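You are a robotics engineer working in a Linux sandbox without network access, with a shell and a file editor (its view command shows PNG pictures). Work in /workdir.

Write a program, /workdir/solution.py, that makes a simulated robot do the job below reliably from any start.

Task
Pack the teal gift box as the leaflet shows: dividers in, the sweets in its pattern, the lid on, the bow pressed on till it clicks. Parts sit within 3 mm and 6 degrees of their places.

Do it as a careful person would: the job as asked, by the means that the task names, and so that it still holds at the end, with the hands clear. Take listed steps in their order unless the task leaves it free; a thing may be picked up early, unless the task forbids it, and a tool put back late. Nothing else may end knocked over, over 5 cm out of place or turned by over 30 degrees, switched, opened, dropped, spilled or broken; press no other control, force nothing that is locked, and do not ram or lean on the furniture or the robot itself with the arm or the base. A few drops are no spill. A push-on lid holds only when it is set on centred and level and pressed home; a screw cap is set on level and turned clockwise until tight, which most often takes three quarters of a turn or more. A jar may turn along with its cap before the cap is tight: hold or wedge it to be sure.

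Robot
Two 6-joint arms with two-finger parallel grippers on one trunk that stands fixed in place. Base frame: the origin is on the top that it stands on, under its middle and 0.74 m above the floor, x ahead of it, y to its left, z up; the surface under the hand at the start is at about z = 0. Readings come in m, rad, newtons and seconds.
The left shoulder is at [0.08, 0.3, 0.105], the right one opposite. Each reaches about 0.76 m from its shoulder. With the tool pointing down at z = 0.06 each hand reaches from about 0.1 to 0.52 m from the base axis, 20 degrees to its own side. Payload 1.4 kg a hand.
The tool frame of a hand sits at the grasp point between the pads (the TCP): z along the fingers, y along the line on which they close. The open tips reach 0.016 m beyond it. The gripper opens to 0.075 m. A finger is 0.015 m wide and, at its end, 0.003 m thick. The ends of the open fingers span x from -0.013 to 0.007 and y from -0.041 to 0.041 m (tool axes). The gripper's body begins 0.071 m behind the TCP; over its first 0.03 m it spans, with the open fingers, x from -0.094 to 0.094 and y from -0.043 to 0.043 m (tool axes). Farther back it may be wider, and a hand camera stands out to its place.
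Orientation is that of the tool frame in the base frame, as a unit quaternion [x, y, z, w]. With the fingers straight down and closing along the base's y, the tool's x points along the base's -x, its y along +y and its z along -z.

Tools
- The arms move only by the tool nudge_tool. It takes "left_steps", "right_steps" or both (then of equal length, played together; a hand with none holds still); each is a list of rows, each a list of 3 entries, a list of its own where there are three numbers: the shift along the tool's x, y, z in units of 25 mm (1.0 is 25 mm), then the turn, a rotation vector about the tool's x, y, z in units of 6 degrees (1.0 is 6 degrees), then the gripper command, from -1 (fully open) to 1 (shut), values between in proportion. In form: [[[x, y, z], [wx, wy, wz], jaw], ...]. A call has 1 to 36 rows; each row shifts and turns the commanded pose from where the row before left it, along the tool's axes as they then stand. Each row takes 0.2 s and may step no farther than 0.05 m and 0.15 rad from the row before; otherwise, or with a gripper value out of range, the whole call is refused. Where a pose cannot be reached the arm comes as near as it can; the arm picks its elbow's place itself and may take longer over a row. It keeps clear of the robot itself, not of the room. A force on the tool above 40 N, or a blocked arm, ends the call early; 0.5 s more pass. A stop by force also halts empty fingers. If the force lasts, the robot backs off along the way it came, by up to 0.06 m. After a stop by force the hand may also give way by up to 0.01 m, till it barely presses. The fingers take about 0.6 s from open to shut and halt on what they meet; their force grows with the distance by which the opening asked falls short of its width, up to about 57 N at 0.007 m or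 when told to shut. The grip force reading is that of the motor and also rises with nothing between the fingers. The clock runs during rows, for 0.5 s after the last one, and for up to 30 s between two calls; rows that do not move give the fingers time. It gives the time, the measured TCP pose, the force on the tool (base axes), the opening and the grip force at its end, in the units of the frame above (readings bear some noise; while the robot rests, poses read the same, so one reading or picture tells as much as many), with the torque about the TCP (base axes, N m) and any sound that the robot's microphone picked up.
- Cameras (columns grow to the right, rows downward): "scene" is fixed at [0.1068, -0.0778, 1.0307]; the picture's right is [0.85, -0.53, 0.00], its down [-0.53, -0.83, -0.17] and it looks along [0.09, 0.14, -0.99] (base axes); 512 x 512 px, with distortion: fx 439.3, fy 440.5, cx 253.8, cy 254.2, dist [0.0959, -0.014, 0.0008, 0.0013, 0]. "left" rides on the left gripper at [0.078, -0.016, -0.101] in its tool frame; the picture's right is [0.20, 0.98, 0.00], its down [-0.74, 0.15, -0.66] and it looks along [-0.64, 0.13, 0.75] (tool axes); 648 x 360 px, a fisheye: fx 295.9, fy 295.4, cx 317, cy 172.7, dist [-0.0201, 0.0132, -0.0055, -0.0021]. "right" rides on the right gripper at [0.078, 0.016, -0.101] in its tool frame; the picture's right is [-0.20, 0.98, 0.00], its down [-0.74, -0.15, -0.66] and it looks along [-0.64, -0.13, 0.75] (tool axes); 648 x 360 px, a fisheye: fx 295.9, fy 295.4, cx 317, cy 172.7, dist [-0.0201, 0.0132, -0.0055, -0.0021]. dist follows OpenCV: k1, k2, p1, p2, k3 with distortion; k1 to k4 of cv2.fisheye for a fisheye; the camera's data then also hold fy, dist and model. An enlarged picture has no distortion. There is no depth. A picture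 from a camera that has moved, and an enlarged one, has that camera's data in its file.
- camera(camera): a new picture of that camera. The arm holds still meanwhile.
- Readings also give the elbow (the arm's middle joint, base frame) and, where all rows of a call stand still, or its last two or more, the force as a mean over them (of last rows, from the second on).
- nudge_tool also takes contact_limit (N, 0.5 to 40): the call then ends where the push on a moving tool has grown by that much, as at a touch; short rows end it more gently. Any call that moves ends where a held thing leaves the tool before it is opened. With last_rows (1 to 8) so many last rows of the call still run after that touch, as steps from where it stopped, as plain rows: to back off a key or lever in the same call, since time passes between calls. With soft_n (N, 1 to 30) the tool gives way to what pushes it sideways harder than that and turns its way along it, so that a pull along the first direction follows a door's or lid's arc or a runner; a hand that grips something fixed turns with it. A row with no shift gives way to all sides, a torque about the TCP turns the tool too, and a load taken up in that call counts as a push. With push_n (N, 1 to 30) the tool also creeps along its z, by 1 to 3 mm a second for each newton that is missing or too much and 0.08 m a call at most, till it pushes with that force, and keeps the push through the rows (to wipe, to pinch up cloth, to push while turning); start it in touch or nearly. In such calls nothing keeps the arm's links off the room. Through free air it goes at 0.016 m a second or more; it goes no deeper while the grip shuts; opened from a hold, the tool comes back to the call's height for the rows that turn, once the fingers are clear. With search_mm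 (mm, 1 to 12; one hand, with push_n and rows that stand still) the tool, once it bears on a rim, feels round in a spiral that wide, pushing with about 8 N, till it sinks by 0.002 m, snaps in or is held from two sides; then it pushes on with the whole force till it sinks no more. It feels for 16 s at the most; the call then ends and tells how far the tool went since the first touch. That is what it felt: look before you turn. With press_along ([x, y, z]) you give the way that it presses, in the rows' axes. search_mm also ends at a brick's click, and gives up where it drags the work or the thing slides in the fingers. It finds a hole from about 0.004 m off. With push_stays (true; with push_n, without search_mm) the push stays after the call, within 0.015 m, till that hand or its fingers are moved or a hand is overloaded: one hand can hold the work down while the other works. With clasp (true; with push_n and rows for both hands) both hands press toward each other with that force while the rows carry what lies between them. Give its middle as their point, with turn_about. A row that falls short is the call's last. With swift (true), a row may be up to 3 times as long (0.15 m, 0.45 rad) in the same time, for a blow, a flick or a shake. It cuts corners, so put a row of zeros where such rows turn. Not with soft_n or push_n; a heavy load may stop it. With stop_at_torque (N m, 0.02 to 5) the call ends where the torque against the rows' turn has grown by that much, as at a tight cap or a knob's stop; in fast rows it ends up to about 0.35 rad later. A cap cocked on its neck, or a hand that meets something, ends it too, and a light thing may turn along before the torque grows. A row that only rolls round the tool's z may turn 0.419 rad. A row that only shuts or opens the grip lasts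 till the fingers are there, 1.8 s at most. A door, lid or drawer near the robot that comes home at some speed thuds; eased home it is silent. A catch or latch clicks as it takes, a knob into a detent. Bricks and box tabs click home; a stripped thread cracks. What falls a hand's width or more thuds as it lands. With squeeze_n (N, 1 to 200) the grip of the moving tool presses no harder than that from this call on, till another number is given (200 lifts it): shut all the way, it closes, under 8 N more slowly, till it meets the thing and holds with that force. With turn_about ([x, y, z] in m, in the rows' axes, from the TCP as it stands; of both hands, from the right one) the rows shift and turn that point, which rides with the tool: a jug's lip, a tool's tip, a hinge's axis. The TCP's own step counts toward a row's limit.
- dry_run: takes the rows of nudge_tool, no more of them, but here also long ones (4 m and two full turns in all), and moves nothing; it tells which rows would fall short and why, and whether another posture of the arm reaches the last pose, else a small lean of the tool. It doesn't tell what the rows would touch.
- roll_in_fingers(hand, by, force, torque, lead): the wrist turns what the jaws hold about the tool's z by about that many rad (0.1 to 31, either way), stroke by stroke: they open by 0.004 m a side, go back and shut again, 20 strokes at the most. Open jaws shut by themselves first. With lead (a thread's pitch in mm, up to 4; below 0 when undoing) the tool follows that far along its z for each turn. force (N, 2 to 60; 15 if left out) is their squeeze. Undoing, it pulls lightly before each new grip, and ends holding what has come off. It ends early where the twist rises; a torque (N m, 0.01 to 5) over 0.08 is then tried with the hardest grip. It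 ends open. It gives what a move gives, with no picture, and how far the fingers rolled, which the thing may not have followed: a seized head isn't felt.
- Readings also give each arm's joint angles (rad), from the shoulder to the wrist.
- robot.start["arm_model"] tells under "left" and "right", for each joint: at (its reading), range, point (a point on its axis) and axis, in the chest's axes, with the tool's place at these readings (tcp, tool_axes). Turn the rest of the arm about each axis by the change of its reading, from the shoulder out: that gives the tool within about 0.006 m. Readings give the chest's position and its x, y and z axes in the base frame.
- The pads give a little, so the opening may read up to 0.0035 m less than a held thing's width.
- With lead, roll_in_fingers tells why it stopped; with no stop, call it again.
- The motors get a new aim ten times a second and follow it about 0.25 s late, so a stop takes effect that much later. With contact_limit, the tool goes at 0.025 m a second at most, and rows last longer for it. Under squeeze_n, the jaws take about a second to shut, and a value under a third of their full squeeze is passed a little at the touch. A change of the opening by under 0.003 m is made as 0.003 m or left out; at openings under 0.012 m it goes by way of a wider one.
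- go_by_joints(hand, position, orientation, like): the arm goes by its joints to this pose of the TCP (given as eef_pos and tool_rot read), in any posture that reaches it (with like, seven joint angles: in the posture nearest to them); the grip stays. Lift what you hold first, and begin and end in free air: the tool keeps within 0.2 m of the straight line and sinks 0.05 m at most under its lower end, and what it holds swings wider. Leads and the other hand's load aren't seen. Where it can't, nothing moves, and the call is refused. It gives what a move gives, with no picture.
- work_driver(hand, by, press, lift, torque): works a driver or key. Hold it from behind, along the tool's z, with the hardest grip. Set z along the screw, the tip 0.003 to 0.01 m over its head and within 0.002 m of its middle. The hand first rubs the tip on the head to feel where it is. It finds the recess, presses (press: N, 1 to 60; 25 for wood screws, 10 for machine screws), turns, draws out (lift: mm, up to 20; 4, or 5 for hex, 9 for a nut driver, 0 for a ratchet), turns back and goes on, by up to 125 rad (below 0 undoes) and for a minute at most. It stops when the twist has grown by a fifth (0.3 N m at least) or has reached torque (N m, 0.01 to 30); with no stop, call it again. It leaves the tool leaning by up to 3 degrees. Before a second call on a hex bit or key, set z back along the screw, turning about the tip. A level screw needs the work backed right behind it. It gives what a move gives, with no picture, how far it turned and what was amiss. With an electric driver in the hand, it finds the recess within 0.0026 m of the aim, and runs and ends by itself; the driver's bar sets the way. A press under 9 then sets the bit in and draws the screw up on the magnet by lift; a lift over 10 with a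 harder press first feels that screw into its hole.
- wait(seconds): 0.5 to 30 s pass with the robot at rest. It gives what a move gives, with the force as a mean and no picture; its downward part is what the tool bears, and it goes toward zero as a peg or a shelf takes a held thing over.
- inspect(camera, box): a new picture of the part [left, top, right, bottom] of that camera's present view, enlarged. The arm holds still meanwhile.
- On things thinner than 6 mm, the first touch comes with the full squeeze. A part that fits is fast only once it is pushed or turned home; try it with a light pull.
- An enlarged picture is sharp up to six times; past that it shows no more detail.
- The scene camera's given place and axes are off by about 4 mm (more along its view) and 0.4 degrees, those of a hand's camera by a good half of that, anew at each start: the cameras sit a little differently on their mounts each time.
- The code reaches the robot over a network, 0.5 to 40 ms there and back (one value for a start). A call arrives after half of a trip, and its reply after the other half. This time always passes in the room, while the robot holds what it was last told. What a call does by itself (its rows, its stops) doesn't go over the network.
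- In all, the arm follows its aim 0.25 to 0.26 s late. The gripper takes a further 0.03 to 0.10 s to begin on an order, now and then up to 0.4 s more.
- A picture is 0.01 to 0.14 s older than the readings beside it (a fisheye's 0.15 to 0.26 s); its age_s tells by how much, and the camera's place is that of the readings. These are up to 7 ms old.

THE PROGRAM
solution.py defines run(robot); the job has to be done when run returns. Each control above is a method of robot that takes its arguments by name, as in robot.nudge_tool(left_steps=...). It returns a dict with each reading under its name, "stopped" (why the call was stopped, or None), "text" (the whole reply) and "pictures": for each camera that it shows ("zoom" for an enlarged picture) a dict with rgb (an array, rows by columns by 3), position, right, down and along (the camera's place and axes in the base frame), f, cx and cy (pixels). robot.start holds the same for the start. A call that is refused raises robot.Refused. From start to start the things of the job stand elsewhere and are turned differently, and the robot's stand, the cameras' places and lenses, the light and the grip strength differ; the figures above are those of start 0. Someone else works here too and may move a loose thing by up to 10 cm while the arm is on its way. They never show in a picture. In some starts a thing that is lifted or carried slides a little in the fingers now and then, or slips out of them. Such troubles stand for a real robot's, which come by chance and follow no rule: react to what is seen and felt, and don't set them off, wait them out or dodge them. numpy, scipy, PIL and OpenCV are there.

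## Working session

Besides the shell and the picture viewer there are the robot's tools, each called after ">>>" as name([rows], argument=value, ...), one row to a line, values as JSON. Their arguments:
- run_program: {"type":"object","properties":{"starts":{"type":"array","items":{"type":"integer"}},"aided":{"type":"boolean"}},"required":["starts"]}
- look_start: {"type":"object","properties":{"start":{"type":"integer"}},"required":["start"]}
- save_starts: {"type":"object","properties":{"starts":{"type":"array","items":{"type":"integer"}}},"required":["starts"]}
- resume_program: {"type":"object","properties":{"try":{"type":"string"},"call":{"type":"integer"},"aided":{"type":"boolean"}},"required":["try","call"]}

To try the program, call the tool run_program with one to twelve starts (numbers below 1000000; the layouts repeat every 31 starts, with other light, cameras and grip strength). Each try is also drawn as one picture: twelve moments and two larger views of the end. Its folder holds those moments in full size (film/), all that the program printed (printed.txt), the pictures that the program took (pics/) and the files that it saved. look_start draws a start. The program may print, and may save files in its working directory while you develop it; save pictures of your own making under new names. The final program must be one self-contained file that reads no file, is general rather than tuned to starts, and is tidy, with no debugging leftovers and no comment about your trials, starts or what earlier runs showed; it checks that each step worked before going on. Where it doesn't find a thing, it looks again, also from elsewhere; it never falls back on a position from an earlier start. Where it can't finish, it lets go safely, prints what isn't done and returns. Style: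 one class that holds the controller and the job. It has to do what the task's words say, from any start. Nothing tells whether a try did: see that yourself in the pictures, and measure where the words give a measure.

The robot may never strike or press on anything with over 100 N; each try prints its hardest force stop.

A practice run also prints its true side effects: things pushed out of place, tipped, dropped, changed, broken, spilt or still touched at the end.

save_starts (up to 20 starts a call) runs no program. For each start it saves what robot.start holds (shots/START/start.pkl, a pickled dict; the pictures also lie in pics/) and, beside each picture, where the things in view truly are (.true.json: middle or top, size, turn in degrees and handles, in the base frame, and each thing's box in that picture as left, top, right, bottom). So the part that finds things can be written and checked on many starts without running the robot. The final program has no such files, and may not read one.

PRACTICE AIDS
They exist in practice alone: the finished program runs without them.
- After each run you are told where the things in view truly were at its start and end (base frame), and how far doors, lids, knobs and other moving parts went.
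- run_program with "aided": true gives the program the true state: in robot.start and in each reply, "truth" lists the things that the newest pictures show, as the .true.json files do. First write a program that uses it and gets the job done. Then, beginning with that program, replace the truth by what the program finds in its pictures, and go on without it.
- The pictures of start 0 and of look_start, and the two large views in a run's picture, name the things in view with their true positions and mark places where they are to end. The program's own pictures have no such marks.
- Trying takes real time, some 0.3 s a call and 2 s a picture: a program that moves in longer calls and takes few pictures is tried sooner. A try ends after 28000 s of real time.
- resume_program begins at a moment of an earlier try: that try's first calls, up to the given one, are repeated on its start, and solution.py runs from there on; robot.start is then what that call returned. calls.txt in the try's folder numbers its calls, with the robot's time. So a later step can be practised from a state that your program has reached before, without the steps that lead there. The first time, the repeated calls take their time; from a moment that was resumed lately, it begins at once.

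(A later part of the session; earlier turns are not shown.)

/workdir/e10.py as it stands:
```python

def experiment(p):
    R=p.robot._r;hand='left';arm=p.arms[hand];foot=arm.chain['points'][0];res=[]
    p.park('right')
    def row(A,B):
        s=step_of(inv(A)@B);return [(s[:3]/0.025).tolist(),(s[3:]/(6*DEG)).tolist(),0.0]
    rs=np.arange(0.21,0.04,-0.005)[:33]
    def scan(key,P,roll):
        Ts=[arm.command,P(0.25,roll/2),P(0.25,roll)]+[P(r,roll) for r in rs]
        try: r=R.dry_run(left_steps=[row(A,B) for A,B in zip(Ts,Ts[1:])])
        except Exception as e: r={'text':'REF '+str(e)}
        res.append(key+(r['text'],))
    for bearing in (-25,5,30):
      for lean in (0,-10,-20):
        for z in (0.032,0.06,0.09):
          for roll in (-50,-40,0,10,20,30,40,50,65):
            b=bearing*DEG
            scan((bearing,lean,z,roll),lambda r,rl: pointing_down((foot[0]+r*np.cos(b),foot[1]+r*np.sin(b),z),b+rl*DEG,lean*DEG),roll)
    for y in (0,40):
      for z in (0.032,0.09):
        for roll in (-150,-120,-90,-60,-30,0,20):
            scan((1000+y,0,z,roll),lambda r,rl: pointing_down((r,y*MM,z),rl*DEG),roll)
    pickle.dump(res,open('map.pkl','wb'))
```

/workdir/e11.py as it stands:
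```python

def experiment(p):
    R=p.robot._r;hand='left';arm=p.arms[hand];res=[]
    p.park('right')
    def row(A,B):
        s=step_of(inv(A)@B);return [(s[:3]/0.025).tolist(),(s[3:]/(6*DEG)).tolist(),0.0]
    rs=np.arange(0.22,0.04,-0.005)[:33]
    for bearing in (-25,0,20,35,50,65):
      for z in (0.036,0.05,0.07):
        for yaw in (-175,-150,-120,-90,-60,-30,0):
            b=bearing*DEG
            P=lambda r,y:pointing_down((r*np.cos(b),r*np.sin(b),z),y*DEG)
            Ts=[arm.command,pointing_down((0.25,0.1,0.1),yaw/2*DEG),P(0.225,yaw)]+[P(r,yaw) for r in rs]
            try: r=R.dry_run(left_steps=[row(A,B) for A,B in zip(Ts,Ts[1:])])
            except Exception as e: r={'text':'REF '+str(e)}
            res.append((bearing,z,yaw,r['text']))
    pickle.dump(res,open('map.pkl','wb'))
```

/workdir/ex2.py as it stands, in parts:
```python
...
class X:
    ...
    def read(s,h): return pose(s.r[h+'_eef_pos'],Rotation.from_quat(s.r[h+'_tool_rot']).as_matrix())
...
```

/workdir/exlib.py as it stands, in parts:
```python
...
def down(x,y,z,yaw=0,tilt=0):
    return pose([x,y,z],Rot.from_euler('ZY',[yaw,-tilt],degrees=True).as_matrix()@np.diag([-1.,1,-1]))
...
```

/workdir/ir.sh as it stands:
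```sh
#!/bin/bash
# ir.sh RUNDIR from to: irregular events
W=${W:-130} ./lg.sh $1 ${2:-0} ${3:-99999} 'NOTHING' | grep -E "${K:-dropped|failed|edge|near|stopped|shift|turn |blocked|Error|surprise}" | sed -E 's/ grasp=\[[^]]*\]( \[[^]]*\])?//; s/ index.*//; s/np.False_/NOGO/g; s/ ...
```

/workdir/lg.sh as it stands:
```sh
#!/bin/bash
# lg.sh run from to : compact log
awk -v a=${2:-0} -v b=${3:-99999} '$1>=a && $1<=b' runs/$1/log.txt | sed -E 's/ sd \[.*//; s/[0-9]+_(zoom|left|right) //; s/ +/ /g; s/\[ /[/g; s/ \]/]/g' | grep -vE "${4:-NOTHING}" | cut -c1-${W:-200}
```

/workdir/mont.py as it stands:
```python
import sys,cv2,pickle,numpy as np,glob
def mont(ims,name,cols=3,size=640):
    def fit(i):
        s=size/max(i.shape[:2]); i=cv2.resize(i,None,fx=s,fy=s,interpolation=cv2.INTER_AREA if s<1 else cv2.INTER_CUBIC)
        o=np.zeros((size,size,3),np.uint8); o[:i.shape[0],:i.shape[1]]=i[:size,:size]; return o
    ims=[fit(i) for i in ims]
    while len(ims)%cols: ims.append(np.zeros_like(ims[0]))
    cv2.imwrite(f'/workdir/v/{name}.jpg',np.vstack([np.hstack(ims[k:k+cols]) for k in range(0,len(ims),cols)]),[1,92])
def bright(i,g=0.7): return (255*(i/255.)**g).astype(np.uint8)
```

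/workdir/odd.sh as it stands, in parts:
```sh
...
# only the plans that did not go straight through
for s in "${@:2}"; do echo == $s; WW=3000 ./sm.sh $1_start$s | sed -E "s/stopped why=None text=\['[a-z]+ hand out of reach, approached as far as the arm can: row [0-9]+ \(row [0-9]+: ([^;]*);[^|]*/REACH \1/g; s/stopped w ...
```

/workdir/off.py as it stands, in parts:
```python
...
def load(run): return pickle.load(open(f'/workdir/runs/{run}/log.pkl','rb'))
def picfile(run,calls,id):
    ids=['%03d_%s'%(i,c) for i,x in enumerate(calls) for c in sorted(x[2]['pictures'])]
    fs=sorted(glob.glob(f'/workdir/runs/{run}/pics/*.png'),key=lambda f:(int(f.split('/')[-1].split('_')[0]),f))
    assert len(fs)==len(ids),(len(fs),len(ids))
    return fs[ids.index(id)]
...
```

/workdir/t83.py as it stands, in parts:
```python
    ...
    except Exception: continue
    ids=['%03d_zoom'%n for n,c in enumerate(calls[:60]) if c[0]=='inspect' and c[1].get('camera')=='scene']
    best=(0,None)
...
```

```bash
cd /workdir; ./lg.sh 041_start313 925 999 'fit' | cut -c1-170; ./lg.sh 041_start326 765 999 'fit' | cut -c1-170; python - <<'E'
exec(open('off.py').read())
for run,n in(('041_start313',934),('041_start326',773)):
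    calls=load(run)[0]
    for m in range(n-1,n+3):
        print(m,calls[m][0],[l for l in calls[m][2]['text'].split('\n') if ': [' not in l and ('heard' in l or 'pop' in l or 'snap' in l)],calls[m][2].get('left_opening'),calls[m][2].get('right_opening'))
E
grep -h -B1 -A1 "SOUND pop" runs/0[23]*/log.txt | cut -c1-120 | head -30; grep -l "SOUND pop" runs/*/log.txt; ls runs/041_start313/film
```

```text
925 t1705 settle miss=[0.9 0.5 -0.4 0.1 0.2 0.1] error=1.119
925 t1705 held held=[3.2 0.2 16.7] [122.4 -122.1 -8.9] opening=43.5
926 t1709 creep miss=[0.4 0.6 -2.6]
927 t1710 creep miss=[0.2 0.6 -1.4]
928 t1711 creep miss=[0.1 0.6 -1.4]
930 t1712 down miss=[0.5 0.3 -1.6] F=[-2.9, 7.1, -2.7]
931 t1714 pushing F=[-0.3, -0.3, 14.5] drift=[-1.5 1.3 -2. 0.5 0.3 -0.]
932 t1716 pressed miss=[0.6 0.4 -1.2] F=-0.2 clicked=False
933 SOUND snap
933 t1717 pushing F=[-1.1, -1.6, 22.7] drift=[-2.5 2. -4.6 0.9 0.5 0.]
934 SOUND pop
934 t1719 pressed miss=[0.1 0.6 -2.5] F=-0.4 clicked=True
939 t1725 check miss=[-0.4 -0.4 1.7] tilt=0.259
765 t1516 creep miss=[0.1 0.2 -2.1]
767 t1518 down miss=[0.3 0.1 -2.3] F=[-0.6, -0.9, 0.9]
768 t1519 pushing F=[-0.3, 1.0, 16.7] drift=[-1.6 -1.5 -1.5 -0.8 0.4 0.4]
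769 t1521 pressed miss=[0.2 0.1 -2.9] F=1.0 clicked=False
770 t1522 pushing F=[-1.1, 1.0, 19.4] drift=[-2. -4.7 -3.8 -1.4 0.6 0.3]
771 t1524 pressed miss=[0.2 0.2 -2.6] F=0.0 clicked=False
772 SOUND snap
772 t1525 pushing F=[-0.8, 1.5, 25.7] drift=[-2.7 -6.2 -7.6 -2.1 1.1 0.1]
773 SOUND pop
773 t1527 pressed miss=[-0.5 0.6 -2.5] F=0.0 clicked=True
778 t1533 check miss=[0.1 -0.1 1.8] tilt=0.988
933 nudge_tool ['heard: snap'] 0.0435 0.0749
934 nudge_tool ['heard: pop'] 0.0435 0.0749
935 nudge_tool [] 0.0605 0.0749
936 nudge_tool [] 0.0605 0.0749
772 nudge_tool ['heard: snap'] 0.0598 0.0406
773 nudge_tool ['heard: pop'] 0.0598 0.0406
774 nudge_tool [] 0.0598 0.0598
775 nudge_tool [] 0.0598 0.0598
687 t1169 pushing F=[0.1, -1.8, 20.7] drift=[-3.9  4.3 -4.7  1.   1.2 -0.7]
688 SOUND pop
688 t1170 pressed miss=[-0.8 -1.  -3.7] F=-1.3 clicked=True
runs/024_start101/log.txt
runs/041_start313/log.txt
runs/041_start326/log.txt
00_0s.png
01_59s.png
02_136s.png
03_200s.png
04_283s.png
05_403s.png
06_632s.png
07_877s.png
08_1084s.png
09_1269s.png
10_1563s.png
11_1738s.png
```

```bash
cd /workdir; for d in runs/041_start* runs/039_start{38,41,62,211} runs/035_start* runs/024_start101; do n=$(grep "SOUND snap" $d/log.txt | tail -1 | cut -d' ' -f1); [ -n "$n" ] && echo "${d#runs/} $(./lg.sh ${d#runs/} $((n-6)) 99999 'fit|creep|settle|held' | sed -E 's/^[0-9]+ (t[0-9]+ )?//; s/miss=\[[^ ]+ [^ ]+ /z/; s/F=\[[^ ]+ [^ ]+ /F/; s/drift=\[[^ ]+ [^ ]+ ([^ ]+) .*/d\1/; s/ F=.*clicked=.*//; s/ est .*//; s/\]//g; s/pushing/P/; s/pressed/E/; s/SOUND //' | tr '\n' '|' | cut -c1-190)"; done; python - <<'E'
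from mont import *
import cv2,glob
exec(open('off.py').read())
ims=[]
for s in (313,326,310,319):
    run='041_start%d'%s;calls=load(run)[0];n=max(i for i,c in enumerate(calls) if c[0]=='inspect')
    ims.append(bright(cv2.imread(picfile(run,calls,'%03d_zoom'%n))));cv2.putText(ims[-1],str(s),(5,20),0,.7,(255,255,255),2)
mont(ims,'a',4,420)
E
```

```text
041_start310 down z-1.5 F0.9|P F17.7 d-0.9|E z-1.5|snap|P F21.5 d-2.1|E z-0.7|check z0.9 tilt=0.169|
041_start311 down z-1.8 F0.1|P F15.8 d-0.8|E z-1.9|snap|P F20.9 d-1.9|E z-0.7|check z0.8 tilt=0.363|
041_start313 down z-1.6 F-2.7|P F14.5 d-2.|E z-1.2|snap|P F22.7 d-4.6|pop|E z-2.5|check z1.7 tilt=0.259|
041_start315 down z-2. F0.3|P F16.6 d-1.4|E z-2.|snap|P F23.9 d-3.7|E z-0.9|check z0.9 tilt=0.247|
041_start316 down z-1.9 F-0.2|P F14.6 d-2.|E z-1.4|snap|P F20.3 d-3.4|E z-0.2|check z0.7 tilt=0.164|
041_start318 down z-2.3 F-0.4|snap|P F14.8 d-3.1|E z-0.5|check z1. tilt=1.542|
041_start319 down z-2. F1.1|P F15.7 d-1.|E z-1.9|snap|P F21.4 d-2.3|E z-1.|check z0.9 tilt=0.234|
041_start322 down z-1.7 F-1.0|P F15.1 d-2.3|E z-1.7|snap|P F19.8 d-3.5|E z-0.6|check z0.7 tilt=1.24|
041_start324 down z-2.1 F1.4|P F15.1 d-0.8|E z-2.2|snap|P F22.0 d-2.2|E z-0.9|check z0.6 tilt=0.34|
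041_start326 down z-2.3 F0.9|P F16.7 d-1.5|E z-2.9|P F19.4 d-3.8|E z-2.6|snap|P F25.7 d-7.6|pop|E z-2.5|check z1.8 tilt=0.988|
041_start329 down z-2.1 F0.0|P F16.9 d-0.8|E z-1.9|snap|P F20.9 d-3.3|E z-0.9|check z1.1 tilt=0.63|
041_start332 down z-1.9 F0.3|P F17.3 d-2.3|E z-1.5|snap|P F21.7 d-5.2|E z-0.4|check z1. tilt=0.203|
039_start38 down z-2.2 F0.2|P F16.2 d-1.|E z-2.2|snap|P F21.5 d-2.2|E z-1.|check z0.8 tilt=0.266|
039_start41 down z-1.9 F-0.2|snap|P F16.5 d-1.5|E z-0.8|check z0.8 tilt=0.471|
039_start62 down z-1.6 F-1.0|P F16.7 d-1.1|E z-1.6|snap|P F21.0 d-2.5|E z-0.2|check z0.2 tilt=0.543|
039_start211 down z-1.5 F-0.3|P F17.1 d-1.1|E z-1.6|snap|P F20.2 d-2.4|E z-0.3|check z0.3 tilt=0.494|
035_start182 down z-1.4 F0.2|P F16.4 d-1.8|E z-1.7|snap|P F21.7 d-3.1|E z-0.5|check z0.9 tilt=0.354|
035_start203 down z-1.5 F-0.5|P F16.0 d-1.4|E z-1.5|snap|P F19.9 d-2.3|E z-0.2|check z0.6 tilt=0.259|
035_start204 down z-2.3 F1.4|snap|P F17.1 d-1.2|E z-1.1|check z0.7 tilt=0.367|
035_start206 down z-1.4 F-3.0|P F14.6 d-2.|E z-1.5|snap|P F18.3 d-3.2|E z-0.3|check z0.4 tilt=0.656|
035_start208 down z-2.1 F-0.8|P F16.1 d-2.4|E z-1.9|snap|P F21.5 d-5.5|E z-0.9|check z1. tilt=0.57|
035_start209 down z-2.1 F0.5|P F17.0 d-2.|E z-1.9|snap|P F19.8 d-3.5|E z-0.7|check z0.5 tilt=0.393|
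035_start213 down z-1.8 F-0.7|P F15.4 d-2.3|E z-1.6|snap|P F21.2 d-3.4|E z-0.6|check z0.5 tilt=0.506|
035_start215 down z-1.5 F-1.1|P F16.9 d-1.1|E z-1.2|snap|P F20.2 d-2.4|E z-0.1|check z0.2 tilt=0.191|
024_start101 down z-1.8 F-0.5|P F17.4 d-1.9|E z-1.8|snap|P F20.7 d-4.7|pop|E z-3.7|check z2. tilt=1.196|
```

View /workdir/v/a.jpg

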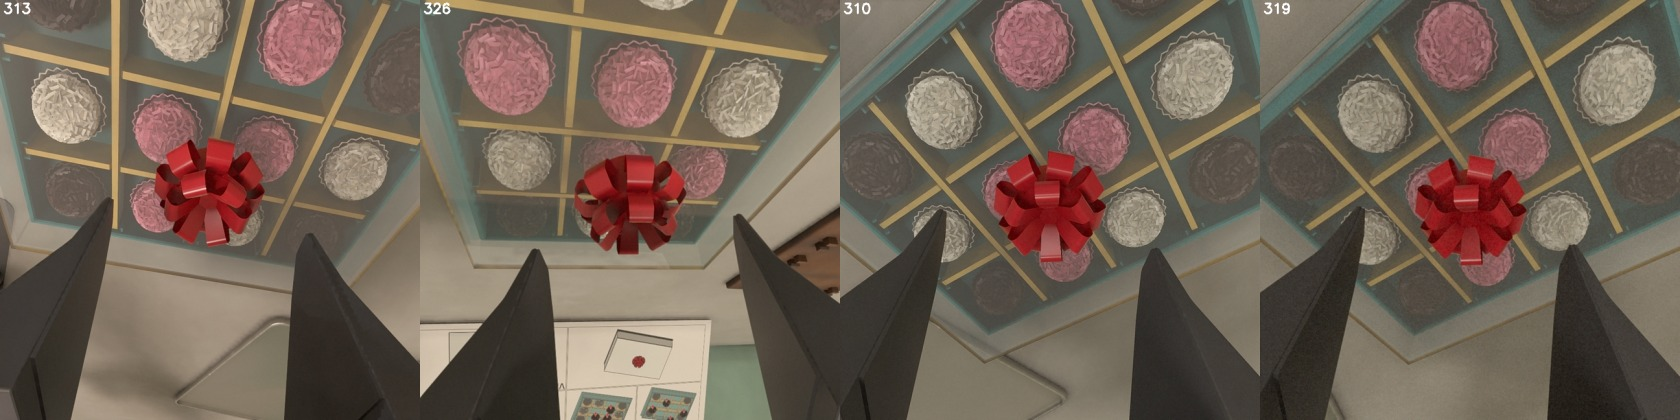

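```bash
cd /workdir; K='plan|failed|stopped|search name=box|displaced|shift' W=200 ./ir.sh 041_start322 | sed -E 's/text=.*//; s/ +/ /g' | cut -c1-130 | awk '{k=$2 $3 $4; if (k==p && $2=="in") {n++; next}; if(n) print "   +" n; n=0; p=k; print}' | head -70
```

```text
0 search name=box looks=0 found=[]
8 search name=box looks=1 found=[[244.0, 231.0]]
32 search name=box looks=0 found=[]
40 search name=box looks=1 found=[[256.0, 237.0]]
41 calibrated sighted=6 shift=[-0. 0.2 -0.1 -0. -0. -0.]
91 plan kind=long hand=left cost=0.169 source=[143.2 481.9 8.] [0. 0. 109.]
121 failed 
157 plan kind=long hand=left cost=0.329 source=[175.4 487.1 8.] [0. 0. 109.2]
188 plan kind=short hand=left cost=0.215 source=[272. 523. 8.] [0. 0. 109.9]
224 plan kind=short hand=left cost=0.194 source=[242.3 512.5 8.] [0. 0. 109.7]
248 plan kind=short hand=left cost=0.212 source=[209.4 503.7 8.] [0. 0. 109.4]
273 plan kind=chocolate hand=left cost=0.029 source=[295.5 454. 4.] [0. 0. 30.]
275 plan kind=chocolate hand=left cost=0.08 source=[304. 40.5 4.] [0. 0. -45.]
301 plan kind=chocolate hand=left cost=0.235 source=[292. -19.5 4.] [0. 0. 30.]
338 plan kind=chocolate hand=left cost=1.592 source=[180.6 184.9 4.] [-0. -0. -120.]
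341 plan kind=chocolate hand=left cost=2.507 source=[281. -79. 4.] [0. 0. 30.]
370 plan kind=chocolate hand=left cost=0.533 source=[269. -140. 4.] [0. 0. -60.]
417 plan kind=coconut hand=left cost=0.343 source=[350.9 -35.9 4.] [0. 0. -45.]
450 plan kind=coconut hand=left cost=0.442 source=[364. 28. 4.] [0. 0. 45.]
478 plan kind=coconut hand=left cost=0.55 source=[330.6 -96.9 4.] [0. 0. -60.]
512 plan kind=coconut hand=right cost=0.733 source=[309.9 -157.4 4.] [0. 0. 30.]
550 plan kind=pink hand=left cost=0.717 source=[416.5 -50. 4.] [0. 0. -45.]
581 plan kind=pink hand=left cost=0.591 source=[395.4 -49.4 4.] [0. 0. -45.]
583 plan kind=pink hand=left cost=0.601 source=[424.8 10.3 4.] [0. 0. -45.]
612 plan kind=pink hand=left cost=0.744 source=[385. -108. 4.] [0. 0. -45.]
645 plan kind=pink hand=left cost=0.365 source=[274.5 225.5 4.2] [-0. 0. 39.7]
672 plan kind=pink hand=right cost=2.06 source=[368. -166.5 4.] [0. 0. 30.]
778 plan kind=lid hand=left cost=2.346 source=[487.4 204. 0.] [0. 0. 180.]
814 plan kind=bow hand=left cost=1.364 source=[583. 471. 0.] [0. 0. 0.]
843 None 
844 None 
845 None 
850 displaced slot=box share=0.111
851 displaced slot=part share=0.362
866 None 
877 failed 
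885 plan kind=bow hand=left cost=7.979 source=[582.3 470.3 0.] [0. 0. 0.]
897 displaced slot=box share=0.031
900 displaced slot=box share=0.187
913 None 
914 None 
915 None 
916 None 
929 None 
930 None 
931 None 
932 None 
945 None 
946 None 
947 None 
948 None 
961 None 
962 None 
963 None 
964 None 
983 failed 
991 plan kind=bow hand=left cost=12.015 source=[591.9 468.4 0.] [0. 0. 0.]
1018 None 
1019 None 
1020 None 
1021 None 
1034 None 
1035 None 
1036 None 
1037 None 
1050 None 
1051 None 
1052 None 
1053 None 
1069 None 
```

```bash
cd /workdir; K='plan|check|down miss.*F=' W=200 ./lg.sh 041_start310 200 1100 'fit|creep|settle|search|flavour|grip|part=|held|lie' | sed -E 's/ t[0-9]+//; s/ source=.*index/ i/; s/ tilt.*//; s/grasp=\[[^]]*\] //; s/kind=//; s/hand=//; s/miss=//' | awk '{printf "%s%s",($2=="plan"?"\n":" | "),$0}' | cut -c1-230
```

```text
 | 219 down [-1.2 -1.1 -0.8] F=[-0.9, 2.0, -0.2] | 225 check [0.2 -0.4 0.1]
225 plan chocolate left cost=0.366 [0. 170. 0.] i=[70.5 47.] | 247 down [0.2 -0.1 -0.2] F=[-2.0, 0.9, -1.0] | 253 check [0.1 -0.3 0.1]
253 plan chocolate right cost=0.078 [0. 180. 0.] i=[-70.5 -47.] | 278 down [-1.3 -0.5 0.4] F=[-1.5, -2.1, -0.8] | 284 check [1. -0.8 -0.2]
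284 plan chocolate right cost=1.319 [0. 170. 0.] i=[70.5 -47.] | 308 down [0. -0.6 1.] F=[2.6, 5.7, 2.3] | 314 check [0.3 -0. 0.1]
314 plan coconut left cost=0.91 [0. 153. 0.] i=[-23.5 47.]
318 plan coconut left cost=0.914 [0. 153. 0.] i=[-23.5 47.] | 342 down [1.5 0.9 -1.2] F=[0.3, 0.7, 1.2] | 348 check [-2.9 0.5 0.3] | 353 check [-3.2 0.5 0.3]
353 plan coconut left cost=2.197 [0. 153. 0.] i=-1 | 387 down [-0.5 0.7 -1.4] F=[0.4, -1.3, -1.2] | 393 check [-2.6 0.1 0.4] | 398 check [-3.2 0.2 0.4]
398 plan coconut left cost=2.113 [0. 153. 0.] i=-1 | 424 down [1.2 0.3 -1.5] F=[0.6, 0.3, -0.9] | 430 check [-2. 1. 0.3] | 435 check [-1.9 1.1 0.3]
435 plan coconut left cost=1.833 [0. 153. 0.] i=-1 | 460 down [1.1 0.4 0.4] F=[-0.4, 1.5, -0.7] | 466 check [-1.6 0.7 0.3]
466 plan coconut right cost=0.708 [-0. -161. -0.] i=[-70.5 0.] | 493 displaced slot=part share=0.797 | 506 down [0.1 -1.1 -3.6] F=[3.9, 2.8, 1.8] | 512 check [-1.9 0.3 0.2]
512 plan coconut right cost=0.274 [0. 170. 0.] i=[70.5 0.] | 535 down [0.8 2.3 0.7] F=[-1.0, -5.1, -0.8] | 541 check [-2.2 -0.4 0.2] | 545 check [-2.8 -0.2 0.5]
545 plan coconut left cost=0.078 [0. 180. 0.] i=-1 | 577 down [0.5 -0.8 -1.] F=[-1.6, 1.9, -2.2] | 583 check [0.6 0.1 0.3]
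583 plan coconut right cost=0.156 [0. 180. 0.] i=[23.5 -47.] | 615 down [-0.3 -1.8 -2.8] F=[1.9, 3.4, -0.3] | 621 check [1.8 -1.5 0.3] | 626 check [2.3 -1.6 0.7]
626 plan coconut left cost=0.078 [0. 180. 0.] i=-1 | 656 down [0.1 0.3 -0.3] F=[-0.4, 0.3, -1.1] | 662 check [-0.7 0.2 0.3]
662 plan pink left cost=0.745 [0. 161. 0.] i=[23.5 47.] | 684 down [-0.1 1.4 -0.3] F=[1.7, -1.3, 1.0] | 690 check [-1.1 -0.1 0.2]
690 plan pink right cost=0.156 [0. 180. 0.] i=[-23.5 0.]
746 plan pink right cost=0.15 [0. 180. 0.] i=[-23.5 0.] | 767 down [-0.3 -2.2 -0.1] F=[-0.3, -5.4, -1.4] | 773 check [2.3 -0.4 0.1] | 777 check [2.5 -0.4 0.3]
777 plan pink right cost=0.2 [0. 180. 0.] i=-1 | 807 down [-1.2 -2. -1.1] F=[0.8, 2.3, -0.8] | 813 check [2.7 -0.8 0.2] | 818 check [2.9 -0.9 0.4]
818 plan pink right cost=0.276 [0. 180. 0.] i=-1 | 856 down [0.2 -1.3 -1.] F=[1.6, 2.0, -0.2] | 862 check [1.4 -1.3 0.2]
862 plan pink right cost=0.157 [0. 180. 0.] i=[23.5 0.] | 888 down [-0.5 -0.9 -1.9] F=[1.4, 9.0, 1.0] | 894 check [2.1 0.8 0.3] | 898 check [2.1 0.8 0.5]
898 plan pink left cost=0.036 [0. 180. 0.] i=-1 | 923 down [0.3 -0.5 -0.3] F=[0.0, 0.0, 0.4] | 929 check [0.6 -0.3 0.2]
929 plan pink right cost=0.026 [0. 180. 0.] i=[-23.5 -47.] | 952 down [-0.4 -1.6 -0.1] F=[-1.9, -4.1, -1.5] | 958 check [2.2 -0.1 0.2] | 965 check [2.2 -0.1 0.1] | 970 check [0.7 -0.3 0.2] | 975 check [1.1 -1.3 0.2] | 980 check [-
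1002 plan coconut right cost=1.323 [-0. -161. -0.] i=-1 | 1037 down [0.5 -1.7 -1.2] F=[2.3, 3.6, 0.6] | 1043 check [1.2 1. 0.1] | 1050 check [-2.3 0.5 0.2] | 1054 check [-2.1 0.6 0.2] | 1059 check [-0.7 -0.2 0.] | 1067 check [0.9 
1079 plan lid left cost=3.07 [-68.9 166.3 0.] i=[0. 0.]
```

```bash
cd /workdir; ./lg.sh 041_start322 808 900 'creep|search' | sed -E 's/ t[0-9]+//; s/why=None //' | cut -c1-210 | head -60; ./lg.sh 041_start322 1060 1141 'creep|search|fit|stopped' | cut -c1-150
```

```text
808 pressed miss=[-0.1 -0.8 -0.2] F=-0.8 clicked=False
813 fit veiled teal share 0.95 n 311 d [-0.3 0.2 -0.] [-0. 0.1 0.1]
814 fit gold share 0.91 n 59 d [0.2 -0.3 0.2] [-0. -0. -0.]
814 fit trim share 0.92 n 419 d [-0. 0. -0.3] [-0.2 0.1 -0.4]
814 check miss=[-0.3 0.4 0.1] tilt=0.103
814 plan kind=bow hand=left cost=1.364 grasp=[-4.5 0. 19.4] [0. 153. 0.] source=[583. 471. 0.] [0. 0. 0.] index=[0. 0.]
817 fit red share 0.62 n 110 d [-1.2 0. -1.] [0.3 0.2 -0.4]
819 fit red share 0.60 n 98 d [0.4 0.9 0.1] [0.4 0. 0.]
819 settle miss=[-0.1 2. 0.5 0.4 -0. 0.1] error=2.105
821 fit red share 0.62 n 103 d [0. -0. -0.1] [0.2 0. 0.1]
821 settle miss=[0.2 -0.1 1.9 0.4 -0.3 -0.] error=0.621
824 down miss=[1.3 -0. 1.7] part=[579. 466.2 -0.1] [0. 0. -3.3] F=[8.2, 2.8, 2.0]
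825 grip opening=43.4 F=56.8 held=[-1.9 0. -0.7] [0. 0.3 0.]
828 fit trim share 0.93 n 385 d [-0.9 -0.4 0.6] [0.1 0.3 -0.4]
829 fit red share 0.69 n 89 d [-0.7 -0. 0.2] [0.2 0.2 -1.1]
831 fit trim share 0.90 n 481 d [0.2 0. 0.3] [0. -0.1 0.]
832 fit red share 0.67 n 86 d [-0.1 -0. 0.] [0. -0. -0.]
832 settle miss=[1. 0.3 0.8 0. -0.2 0.3] error=1.17
834 fit trim share 0.90 n 492 d [0.3 -0.3 0.] [-0. 0. -0.1]
835 fit red share 0.68 n 86 d [-0. -0. -0.] [-0. 0.1 -0.1]
835 settle miss=[-0.4 -0.3 -0.7 0. 0.3 0.1] error=0.646
835 held held=[3.7 -0.1 18.1] [1.7 -152.5 -0.1] opening=43.4
840 down miss=[-0.1 0.1 -1.6] F=[-2.0, 0.3, 1.4]
841 pushing F=[2.7, 0.0, 15.7] drift=[-1.4 3.4 -2.6 0.8 0.7 0.3]
842 pressed miss=[-0.2 -0.1 -1.7] F=0.4 clicked=False
843 stopped text=["left hand out of reach, approached as far as the arm can: row 5 (row 5: the arm would meet the robot's body; short by 0.01 m and 0.035 rad)"]
843 pressed miss=[1.1 -3.4 1.9] F=18.0 clicked=False
844 stopped text=["left hand out of reach, approached as far as the arm can: row 1 (row 1: the arm would meet the robot's body; short by 0.016 m and 0.07 rad)"]
844 pressed miss=[1.2 -3.4 1.9] F=17.3 clicked=False
845 stopped text=["left hand out of reach, approached as far as the arm can: row 1 (row 1: the arm would meet the robot's body; short by 0.02 m and 0.07 rad)"]
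845 pressed miss=[1.1 -3.4 1.9] F=17.4 clicked=False
850 displaced slot=box share=0.111
850 fit trim share 0.58 n 333 d [-0.1 -7.9 -0.1] [-0.1 0. 3.8]
851 displaced slot=part share=0.362
851 fit red share 0.67 n 87 d [3.2 0.1 -0.1] [0.5 -11.6 1.7]
853 fit trim share 0.80 n 382 d [-0.8 0.5 0.3] [0.1 0. 0.2]
854 fit red share 0.65 n 85 d [-0.3 -0. 0.1] [0.1 0.1 0.2]
854 settle miss=[-0.6 0.5 -0.6 -0.1 0.4 -0.] error=0.864
854 held held=[1.1 -0. 19.4] [-0.6 -163.9 1.1] opening=43.4
859 down miss=[-0.7 0.8 -4.] F=[-3.4, 0.9, -1.0]
860 pushing F=[0.5, -0.5, 16.1] drift=[-0.3 1.2 -0.4 0.5 0.2 -0.1]
861 pressed miss=[-0.9 0.3 -4.] F=-0.3 clicked=False
862 pushing F=[2.2, -1.1, 21.4] drift=[-0.7 1.5 -2.4 0.6 0.6 -0.1]
863 pressed miss=[-1.2 0.7 -4.2] F=-0.4 clicked=False
864 pushing F=[0.3, -0.5, 25.5] drift=[-2.1 2.6 -3.5 0.9 1. 0.]
865 pressed miss=[-1.2 0.4 -4.1] F=-0.2 clicked=False
866 stopped text=["left hand out of reach, approached as far as the arm can: row 5 (row 5: the arm would meet the robot's body; short by 0.003 m and 0.017 rad)"]
866 pressed miss=[1.3 -2.1 0.6] F=28.9 clicked=False
877 failed 
885 plan kind=bow hand=left cost=7.979 grasp=[-3.2 -3.2 19.4] [-59.1 142.7 14.2] source=[582.3 470.3 0.] [0. 0. 0.] index=[0. 0.]
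888 fit red share 0.64 n 114 d [-1.2 -1.3 -0.4] [0.2 -0.2 0.1]
890 fit red share 0.65 n 106 d [0.8 0.6 0.2] [0.1 -0.1 0.1]
890 settle miss=[0.9 0.4 1.5 -0. -0.3 0.1] error=1.328
893 down miss=[0.5 0.3 -0.9] part=[578.5 466. -0.] [0. -0. -4.4] F=[1.8, 0.7, 0.1]
894 grip opening=43.4 F=56.9 held=[-0.2 -0. 0.9] [0. 0.1 -0.]
897 displaced slot=box share=0.031
897 fit trim share 0.64 n 463 d [-26.1 18.2 0.9] [-0.2 0.2 10.6]
898 fit red share 0.60 n 76 d [0.5 0.5 -0.8] [0.2 -1. 0.4]
900 displaced slot=box share=0.187
900 fit trim share 0.51 n 187 d [-18.8 1.2 -0.6] [-0.1 0.3 -0.8]
1060 t2011 settle miss=[1. 0. -0.2 -0.1 -0.1 -0.3] error=1.071
1063 t2016 settle miss=[-0.7 -0.7 0.2 0. -0. 0.2] error=1.055
1063 t2016 held held=[4.6 -0.1 20.] [58.1 -144.2 -14.1] opening=43.4
1068 t2024 down miss=[0.3 0.8 -2.2] F=[3.1, 1.3, -0.3]
1069 t2024 pressed miss=[0.1 0.8 -3.5] F=-0.5 clicked=False
1070 t2025 pressed miss=[0.1 0.8 -3.4] F=-1.0 clicked=False
1071 t2026 pressed miss=[0.1 0.8 -3.5] F=-0.9 clicked=False
1072 t2027 pressed miss=[0.1 0.8 -3.5] F=-0.8 clicked=False
1079 t2036 settle miss=[1.2 -0.5 1.3 -0. -0.4 0.1] error=1.533
1082 t2041 settle miss=[-0.7 0.7 -1.6 0. 0.5 0.1] error=1.285
1085 t2045 settle miss=[-0.6 -0.4 0.6 -0.1 -0.2 0.2] error=0.829
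1085 t2045 held held=[4.6 -0.1 20.] [58. -144.2 -14.] opening=43.4
1090 t2053 down miss=[1.2 -0.7 -4.3] F=[-0.2, 0.3, -3.4]
1091 t2054 pressed miss=[1.4 -0.5 -4.1] F=-2.3 clicked=False
1092 t2055 pressed miss=[1.4 -0.4 -4.1] F=-0.9 clicked=False
1093 t2055 pressed miss=[1.4 -0.4 -4.1] F=-1.9 clicked=False
1094 t2056 pressed miss=[1.4 -0.4 -4.1] F=-1.1 clicked=False
1101 t2073 failed 
1109 t2085 plan kind=bow hand=left cost=11.787 grasp=[-3.2 -3.2 19.4] [-59.1 142.7 14.2] source=[587.8 470.8 0.] [0. 0. 0.] index=[0. 0.]
1114 t2114 settle miss=[0.2 -0.1 -1.3 0. 0. -0.1] error=0.475
1117 t2118 down miss=[0.2 1.1 0.5] part=[584.3 466.8 -0.] [0. -0. 176.2] F=[1.4, 0.5, 0.6]
1118 t2120 grip opening=41.8 F=57.1 held=[0.4 -0. -0.2] [-0. 0.1 -0.]
1125 t2133 settle miss=[0.6 0.3 0.1 -0.1 0. -0.1] error=0.68
1125 t2133 held held=[4.9 0.3 19.2] [168.6 -24.7 -39.4] opening=41.8
1130 t2141 down miss=[-0.2 -0.6 -1.7] F=[-0.1, -2.9, -1.0]
1131 t2143 pushing F=[-2.5, -1.1, 15.1] drift=[-1.4 1.5 -2.3 0.5 0.5 -0.3]
1132 t2144 pressed miss=[-0.1 -0.4 -1.7] F=1.9 clicked=False
1133 SOUND snap
1133 t2146 pushing F=[1.8, 1.2, 19.8] drift=[-1.8 1.7 -3.5 0.7 0.8 -0.4]
1134 t2147 pressed miss=[0.1 -0.4 -0.6] F=-1.0 clicked=True
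1139 t2153 check miss=[-0.1 -0.3 0.7] tilt=1.24
```

View /workdir/runs/041_start322/film.png

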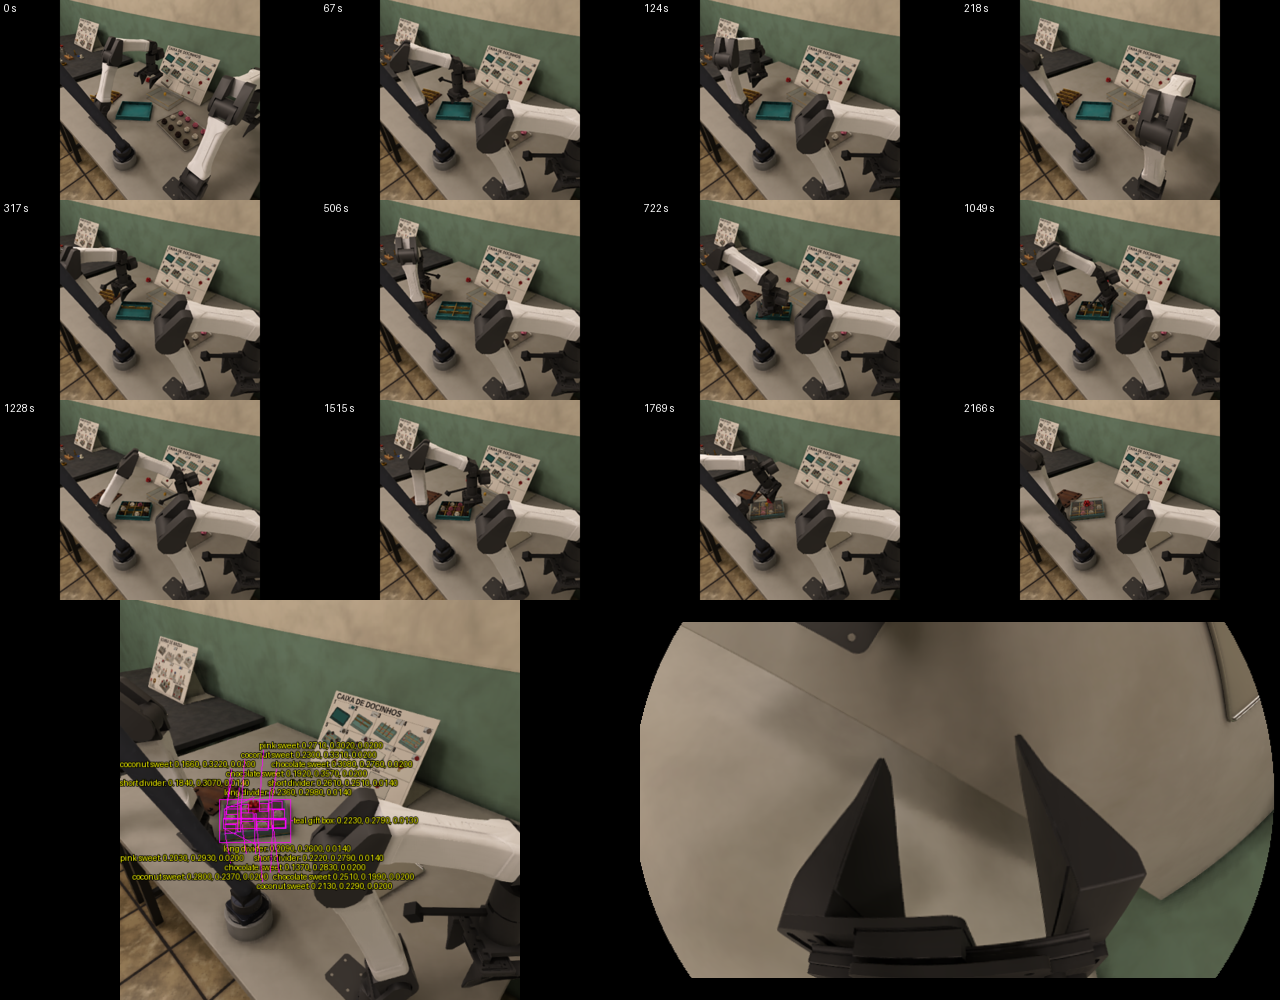

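```bash
cd /workdir; cat > t84.py <<'E'
exec(open('off.py').read())
run=sys.argv[1];calls,notes,_=load(run);h=sys.argv[4]
for n in range(int(sys.argv[2]),int(sys.argv[3])):
    name,k,d=calls[n]
    if name=='nudge_tool' and h+'_steps' in k:
        R=Rotation.from_quat(d[h+'_tool_rot']).as_matrix()
        print(n,len(k[h+'_steps']),np.array(d[h+'_eef_pos'])*1e3,'z',(R[:,2]*100).round(),'open %.0f'%(d[h+'_opening']*1e3),d[h+'_force'],[l[50:150] for l in d['text'].split('\n') if 'reach' in l])
E
python t84.py 041_start322 835 902 left
```

```text
836 10 [245.6 243.9  59.1] z [ 25. -38. -89.] open 43 [1.5, 2.8, 6.9] []
837 2 [245.6 243.9  59.1] z [ 25. -38. -89.] open 43 [1.2, 2.9, 7.5] []
838 2 [245.8 244.1  59. ] z [ 25. -38. -89.] open 43 [-2.4, 0.7, 9.1] []
839 2 [245.9 244.1  59. ] z [ 25. -38. -89.] open 43 [-3.7, 0.3, 8.7] []
840 1 [245.7 244.1  59.4] z [ 25. -38. -89.] open 43 [-2.0, 0.3, 1.4] []
841 6 [244.5 247.5  56.4] z [ 24. -37. -90.] open 43 [2.7, 0.0, 15.7] []
842 4 [245.8 244.3  59.5] z [ 25. -38. -89.] open 43 [-1.7, 2.0, 0.4] []
843 6 [244.4 247.5  55.9] z [ 24. -37. -90.] open 43 [2.2, -0.1, 18.0] ["rm can: row 5 (row 5: the arm would meet the robot's body; short by 0.01 m and 0.035 rad)"]
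844 6 [244.3 247.5  55.9] z [ 24. -37. -90.] open 43 [2.2, 0.8, 17.3] ["rm can: row 1 (row 1: the arm would meet the robot's body; short by 0.016 m and 0.07 rad)"]
845 6 [244.4 247.5  55.9] z [ 24. -37. -90.] open 43 [2.1, -1.1, 17.4] ["rm can: row 1 (row 1: the arm would meet the robot's body; short by 0.02 m and 0.07 rad)"]
846 9 [215.2 252.1  65.1] z [ 11. -33. -94.] open 43 [-0.5, 0.2, -1.1] []
847 13 [214.4 266.   80.7] z [ 14. -32. -94.] open 43 [3.1, -1.0, -1.3] []
848 13 [218.5 260.6 101.5] z [ 20. -37. -91.] open 43 [-0.9, 0.3, -0.8] []
849 12 [232.4 258.4 103.8] z [ 25. -39. -89.] open 43 [0.1, 0.1, -1.4] []
852 14 [239.8 240.7  94. ] z [ 13. -23. -96.] open 43 [-1.4, 0.0, -0.1] []
855 10 [240.  241.   63.1] z [ 13. -24. -96.] open 43 [-0.1, -1.2, 9.0] []
856 2 [240.  241.1  63. ] z [ 13. -24. -96.] open 43 [-5.3, 0.3, 9.2] []
857 2 [240.1 240.9  62.9] z [ 13. -24. -96.] open 43 [-1.0, 0.2, 11.4] []
858 2 [240.2 240.9  62.7] z [ 13. -24. -96.] open 43 [-1.4, 1.1, 15.1] []
859 1 [239.8 240.3  63.3] z [ 13. -24. -96.] open 43 [-3.4, 0.9, -1.0] []
860 6 [239.9 242.1  62.3] z [ 13. -23. -96.] open 43 [0.5, -0.5, 16.1] []
861 4 [240.  240.8  63.3] z [ 13. -24. -96.] open 43 [-0.2, -0.6, -0.3] []
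862 6 [239.5 242.4  60.3] z [ 12. -23. -97.] open 43 [2.2, -1.1, 21.4] []
863 4 [240.3 240.4  63.5] z [ 13. -24. -96.] open 43 [0.1, 0.1, -0.4] []
864 6 [238.1 243.5  59.2] z [ 12. -22. -97.] open 43 [0.3, -0.5, 25.5] []
865 4 [240.3 240.7  63.4] z [ 13. -24. -96.] open 43 [-0.5, -0.4, -0.2] []
866 6 [237.7 243.2  58.8] z [ 12. -22. -97.] open 43 [0.2, 0.5, 28.9] ["rm can: row 5 (row 5: the arm would meet the robot's body; short by 0.003 m and 0.017 rad)"]
867 8 [231.9 244.9  64.4] z [  6. -21. -98.] open 43 [2.6, -0.6, 0.3] []
868 13 [194.  266.5  77.9] z [ -5. -16. -99.] open 43 [1.0, 1.1, -0.5] []
869 36 [562.3 464.5  68.2] z [ 41.  -6. -91.] open 43 [9.5, 3.8, 1.0] []
870 12 [563.  468.1  50.5] z [ 42.  -6. -91.] open 43 [2.0, 0.3, -0.3] []
871 7 [567.9 466.7  20.1] z [ 44.  -6. -90.] open 43 [4.1, 2.8, 0.0] []
872 2 [567.7 466.3  17.5] z [ 44.  -5. -89.] open 43 [6.6, 3.0, 1.7] []
873 2 [567.2 466.2  17.4] z [ 44.  -5. -90.] open 43 [-0.7, 0.0, -1.0] []
874 2 [567.1 466.3  17.5] z [ 44.  -5. -90.] open 43 [2.7, 2.1, 0.2] []
875 1 [567.1 466.6  17.5] z [ 45.  -5. -89.] open 43 [-0.1, 0.0, 0.2] []
876 2 [567.2 466.7  17.6] z [ 45.  -5. -89.] open 60 [0.5, 0.5, 0.5] []
877 8 [567.4 466.   45.2] z [ 44.  -5. -89.] open 60 [-8.4, -3.0, -3.1] []
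878 36 [121.7 463.7 112.1] z [   2.   -4. -100.] open 60 [0.8, -4.6, -3.8] []
879 16 [-110.7  480.7  112.1] z [   5.    1. -100.] open 60 [3.2, -1.9, -2.0] []
886 36 [296.3 380.3 108.3] z [ 11.   3. -99.] open 75 [-1.0, -0.4, -0.4] []
887 25 [545.  439.4  66.4] z [ 31.  29. -90.] open 75 [1.0, -0.2, 0.9] []
889 14 [566.4 464.   50.5] z [ 32.  26. -91.] open 64 [-2.3, 0.0, -0.3] []
891 7 [567.1 465.   18.9] z [ 33.  26. -91.] open 64 [2.7, 1.3, 0.8] []
892 2 [566.9 464.6  17.6] z [ 33.  26. -91.] open 64 [-0.4, -0.9, 0.3] []
893 1 [566.9 464.4  17.9] z [ 33.  26. -91.] open 64 [1.8, 0.7, 0.1] []
894 2 [567.1 464.2  17.7] z [ 33.  26. -91.] open 43 [-2.2, -1.3, -0.4] []
895 7 [565.7 463.7  40.8] z [ 32.  26. -91.] open 43 [3.3, 0.8, 0.0] []
896 36 [218.1 239.9 103.4] z [ 40.  -3. -91.] open 43 [0.7, -0.6, 0.6] []
899 14 [232.7 268.9  92.6] z [ 38.   5. -92.] open 43 [1.2, -0.6, -0.3] []
```

```bash
cd /workdir; grep -l dry_run *.py src_*/*.py | head; grep -h -A3 "dry_run" e18.py | cut -c1-220 | head -20; grep -il "would fall short\|falls short\|fall short" runs/*/printed.txt | head -5; grep -il dry_run runs/*/calls.txt | head -5
```

```text
e10.py
e11.py
runs/018_start38/printed.txt
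runs/018_start38/calls.txt
runs/019_start38/calls.txt
runs/025_start96/calls.txt
```

```bash
cd /workdir; grep -n "dry_run" e10.py e11.py | cut -c1-260; cut -c1-330 runs/018_start38/printed.txt | head -8; python - <<'E'
exec(open('off.py').read())
import collections
c=collections.Counter()
for run in ('019_start38','025_start96','018_start38'):
    try: calls=load(run)[0]
    except Exception as e: print(e);continue
    for name,k,d in calls:
        if name=='dry_run':
            import re
            c[(re.sub(r'[\d.]+','#',d['text'])[:300],str(d.get('stopped')),tuple(d))]+=1
for k,v in c.most_common(6): print(v,k)
E
```

```text
e10.py:10:        try: r=R.dry_run(left_steps=[row(A,B) for A,B in zip(Ts,Ts[1:])])
e11.py:14:            try: r=R.dry_run(left_steps=[row(A,B) for A,B in zip(Ts,Ts[1:])])
left hand would fall short: row 2, 3, 4, 5, 6, 7, 8, 9, 10, 11, 12, 13, 14, 15, 16, 17, 18, 19, 20, 21, 22, 23, 24, 25, 26, 27, 28, 29, 30, 31, 32, 33, 34, 35 (row 2: joint 6 at its end (1 is at the shoulder); short by 0.002 m and 0.14 rad; no clear posture reaches the last pose from here)
real 119 s cpu 2
```

```bash
cd /workdir; sed -n 8,16p e10.py | cut -c1-260; sed -n 12,20p e11.py | cut -c1-260; grep -h -A2 dry_run runs/019_start38/calls.txt | cut -c1-250 | head -6; cat > t85.py <<'E'
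exec(open('off.py').read())
rows=[]
for f in sorted(glob.glob('runs/041*/log.pkl')+glob.glob('runs/039*/log.pkl')+glob.glob('runs/035*/log.pkl')):
    run=f.split('/')[1];calls,notes,_=load(run);cur=None;L=[]
    for n,tag,k in notes:
        if tag=='plan': cur=k if k['kind'] in('chocolate','coconut','pink') else None;down=None
        if cur is not None and tag=='down' and 'part' not in k: down=(n,k)
        if cur is not None and tag=='check' and down:
            h=cur['hand'];d=calls[down[0]][2];R=k['box'][:3,:3]
            tool=Rotation.from_quat(d[h+'_tool_rot']).as_matrix()
            L.append(dict(run=run,n=n,hand=h,q=np.array(d[h+'_joint angles']),miss=k['miss'],down=down[1]['miss'],F=down[1]['F'],R=R,tool=tool,pos=np.array(d[h+'_eef_pos']),redo=np.ndim(cur['index'])==0));down=None
    rows.append(L)
pickle.dump(rows,open('place.pkl','wb'));print(sum(map(len,rows)))
E
python t85.py
```

```text
    def scan(key,P,roll):
        Ts=[arm.command,P(0.25,roll/2),P(0.25,roll)]+[P(r,roll) for r in rs]
        try: r=R.dry_run(left_steps=[row(A,B) for A,B in zip(Ts,Ts[1:])])
        except Exception as e: r={'text':'REF '+str(e)}
        res.append(key+(r['text'],))
    for bearing in (-25,5,30):
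      for lean in (0,-10,-20):
        for z in (0.032,0.06,0.09):
          for roll in (-50,-40,0,10,20,30,40,50,65):
            P=lambda r,y:pointing_down((r*np.cos(b),r*np.sin(b),z),y*DEG)
            Ts=[arm.command,pointing_down((0.25,0.1,0.1),yaw/2*DEG),P(0.225,yaw)]+[P(r,yaw) for r in rs]
            try: r=R.dry_run(left_steps=[row(A,B) for A,B in zip(Ts,Ts[1:])])
            except Exception as e: r={'text':'REF '+str(e)}
            res.append((bearing,z,yaw,r['text']))
    pickle.dump(res,open('map.pkl','wb'))
2 6.8 s dry_run
3 6.8 s dry_run
4 6.8 s dry_run
5 6.9 s dry_run
6 6.9 s dry_run
7 6.9 s dry_run
353
```

```bash
cd /workdir; python - <<'E'
import pickle,glob,re,collections,numpy as np
np.set_printoptions(precision=2,suppress=True,linewidth=200)
for f in glob.glob('runs/*/map.pkl'):
    c=collections.Counter(re.sub(r'[\d.]+(, [\d.]+)*','#',r[-1])[:110] for r in pickle.load(open(f,'rb')))
    print(f,[k for k in c if 'fall short' not in k])
rows=pickle.load(open('place.pkl','rb'));A=[r for L in rows for r in L]
M=np.array([r['miss'][:2] for r in A]);D=np.array([r['down'][:2] for r in A]);F=np.array([r['F'][:2] for r in A])
print('rms',np.sqrt((M**2).sum(1).mean()),'>2.2:',(np.hypot(*M.T)>2.2).mean(),'mean',M.mean(0))
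# is the miss given in the base frame?
for name,Mb in (('asis',M),('R',np.array([r['R'][:2,:2]@r['miss'][:2] for r in A]))):
    print(name,'corr with down',np.corrcoef(Mb.ravel(),D.ravel())[0,1],'F',np.corrcoef(Mb.ravel(),F.ravel())[0,1])
E
grep -n "miss = step_of(inv(self.estimate(\"box\") @ place)" src/g_job.py
```

```text
runs/025_start96/map.pkl ['every row is in reach']
runs/018_start38/map.pkl []
runs/019_start38/map.pkl ['every row is in reach']
rms 1.6667389056053337 >2.2: 0.1388101983002833 mean [0.3  0.27]
asis corr with down -0.3653785785864883 F 0.012960817885236708
R corr with down -0.6722800370575803 F -0.04548447864370977
714:                miss = step_of(inv(self.estimate("box") @ place) @ self.estimate("part")) / MM
```

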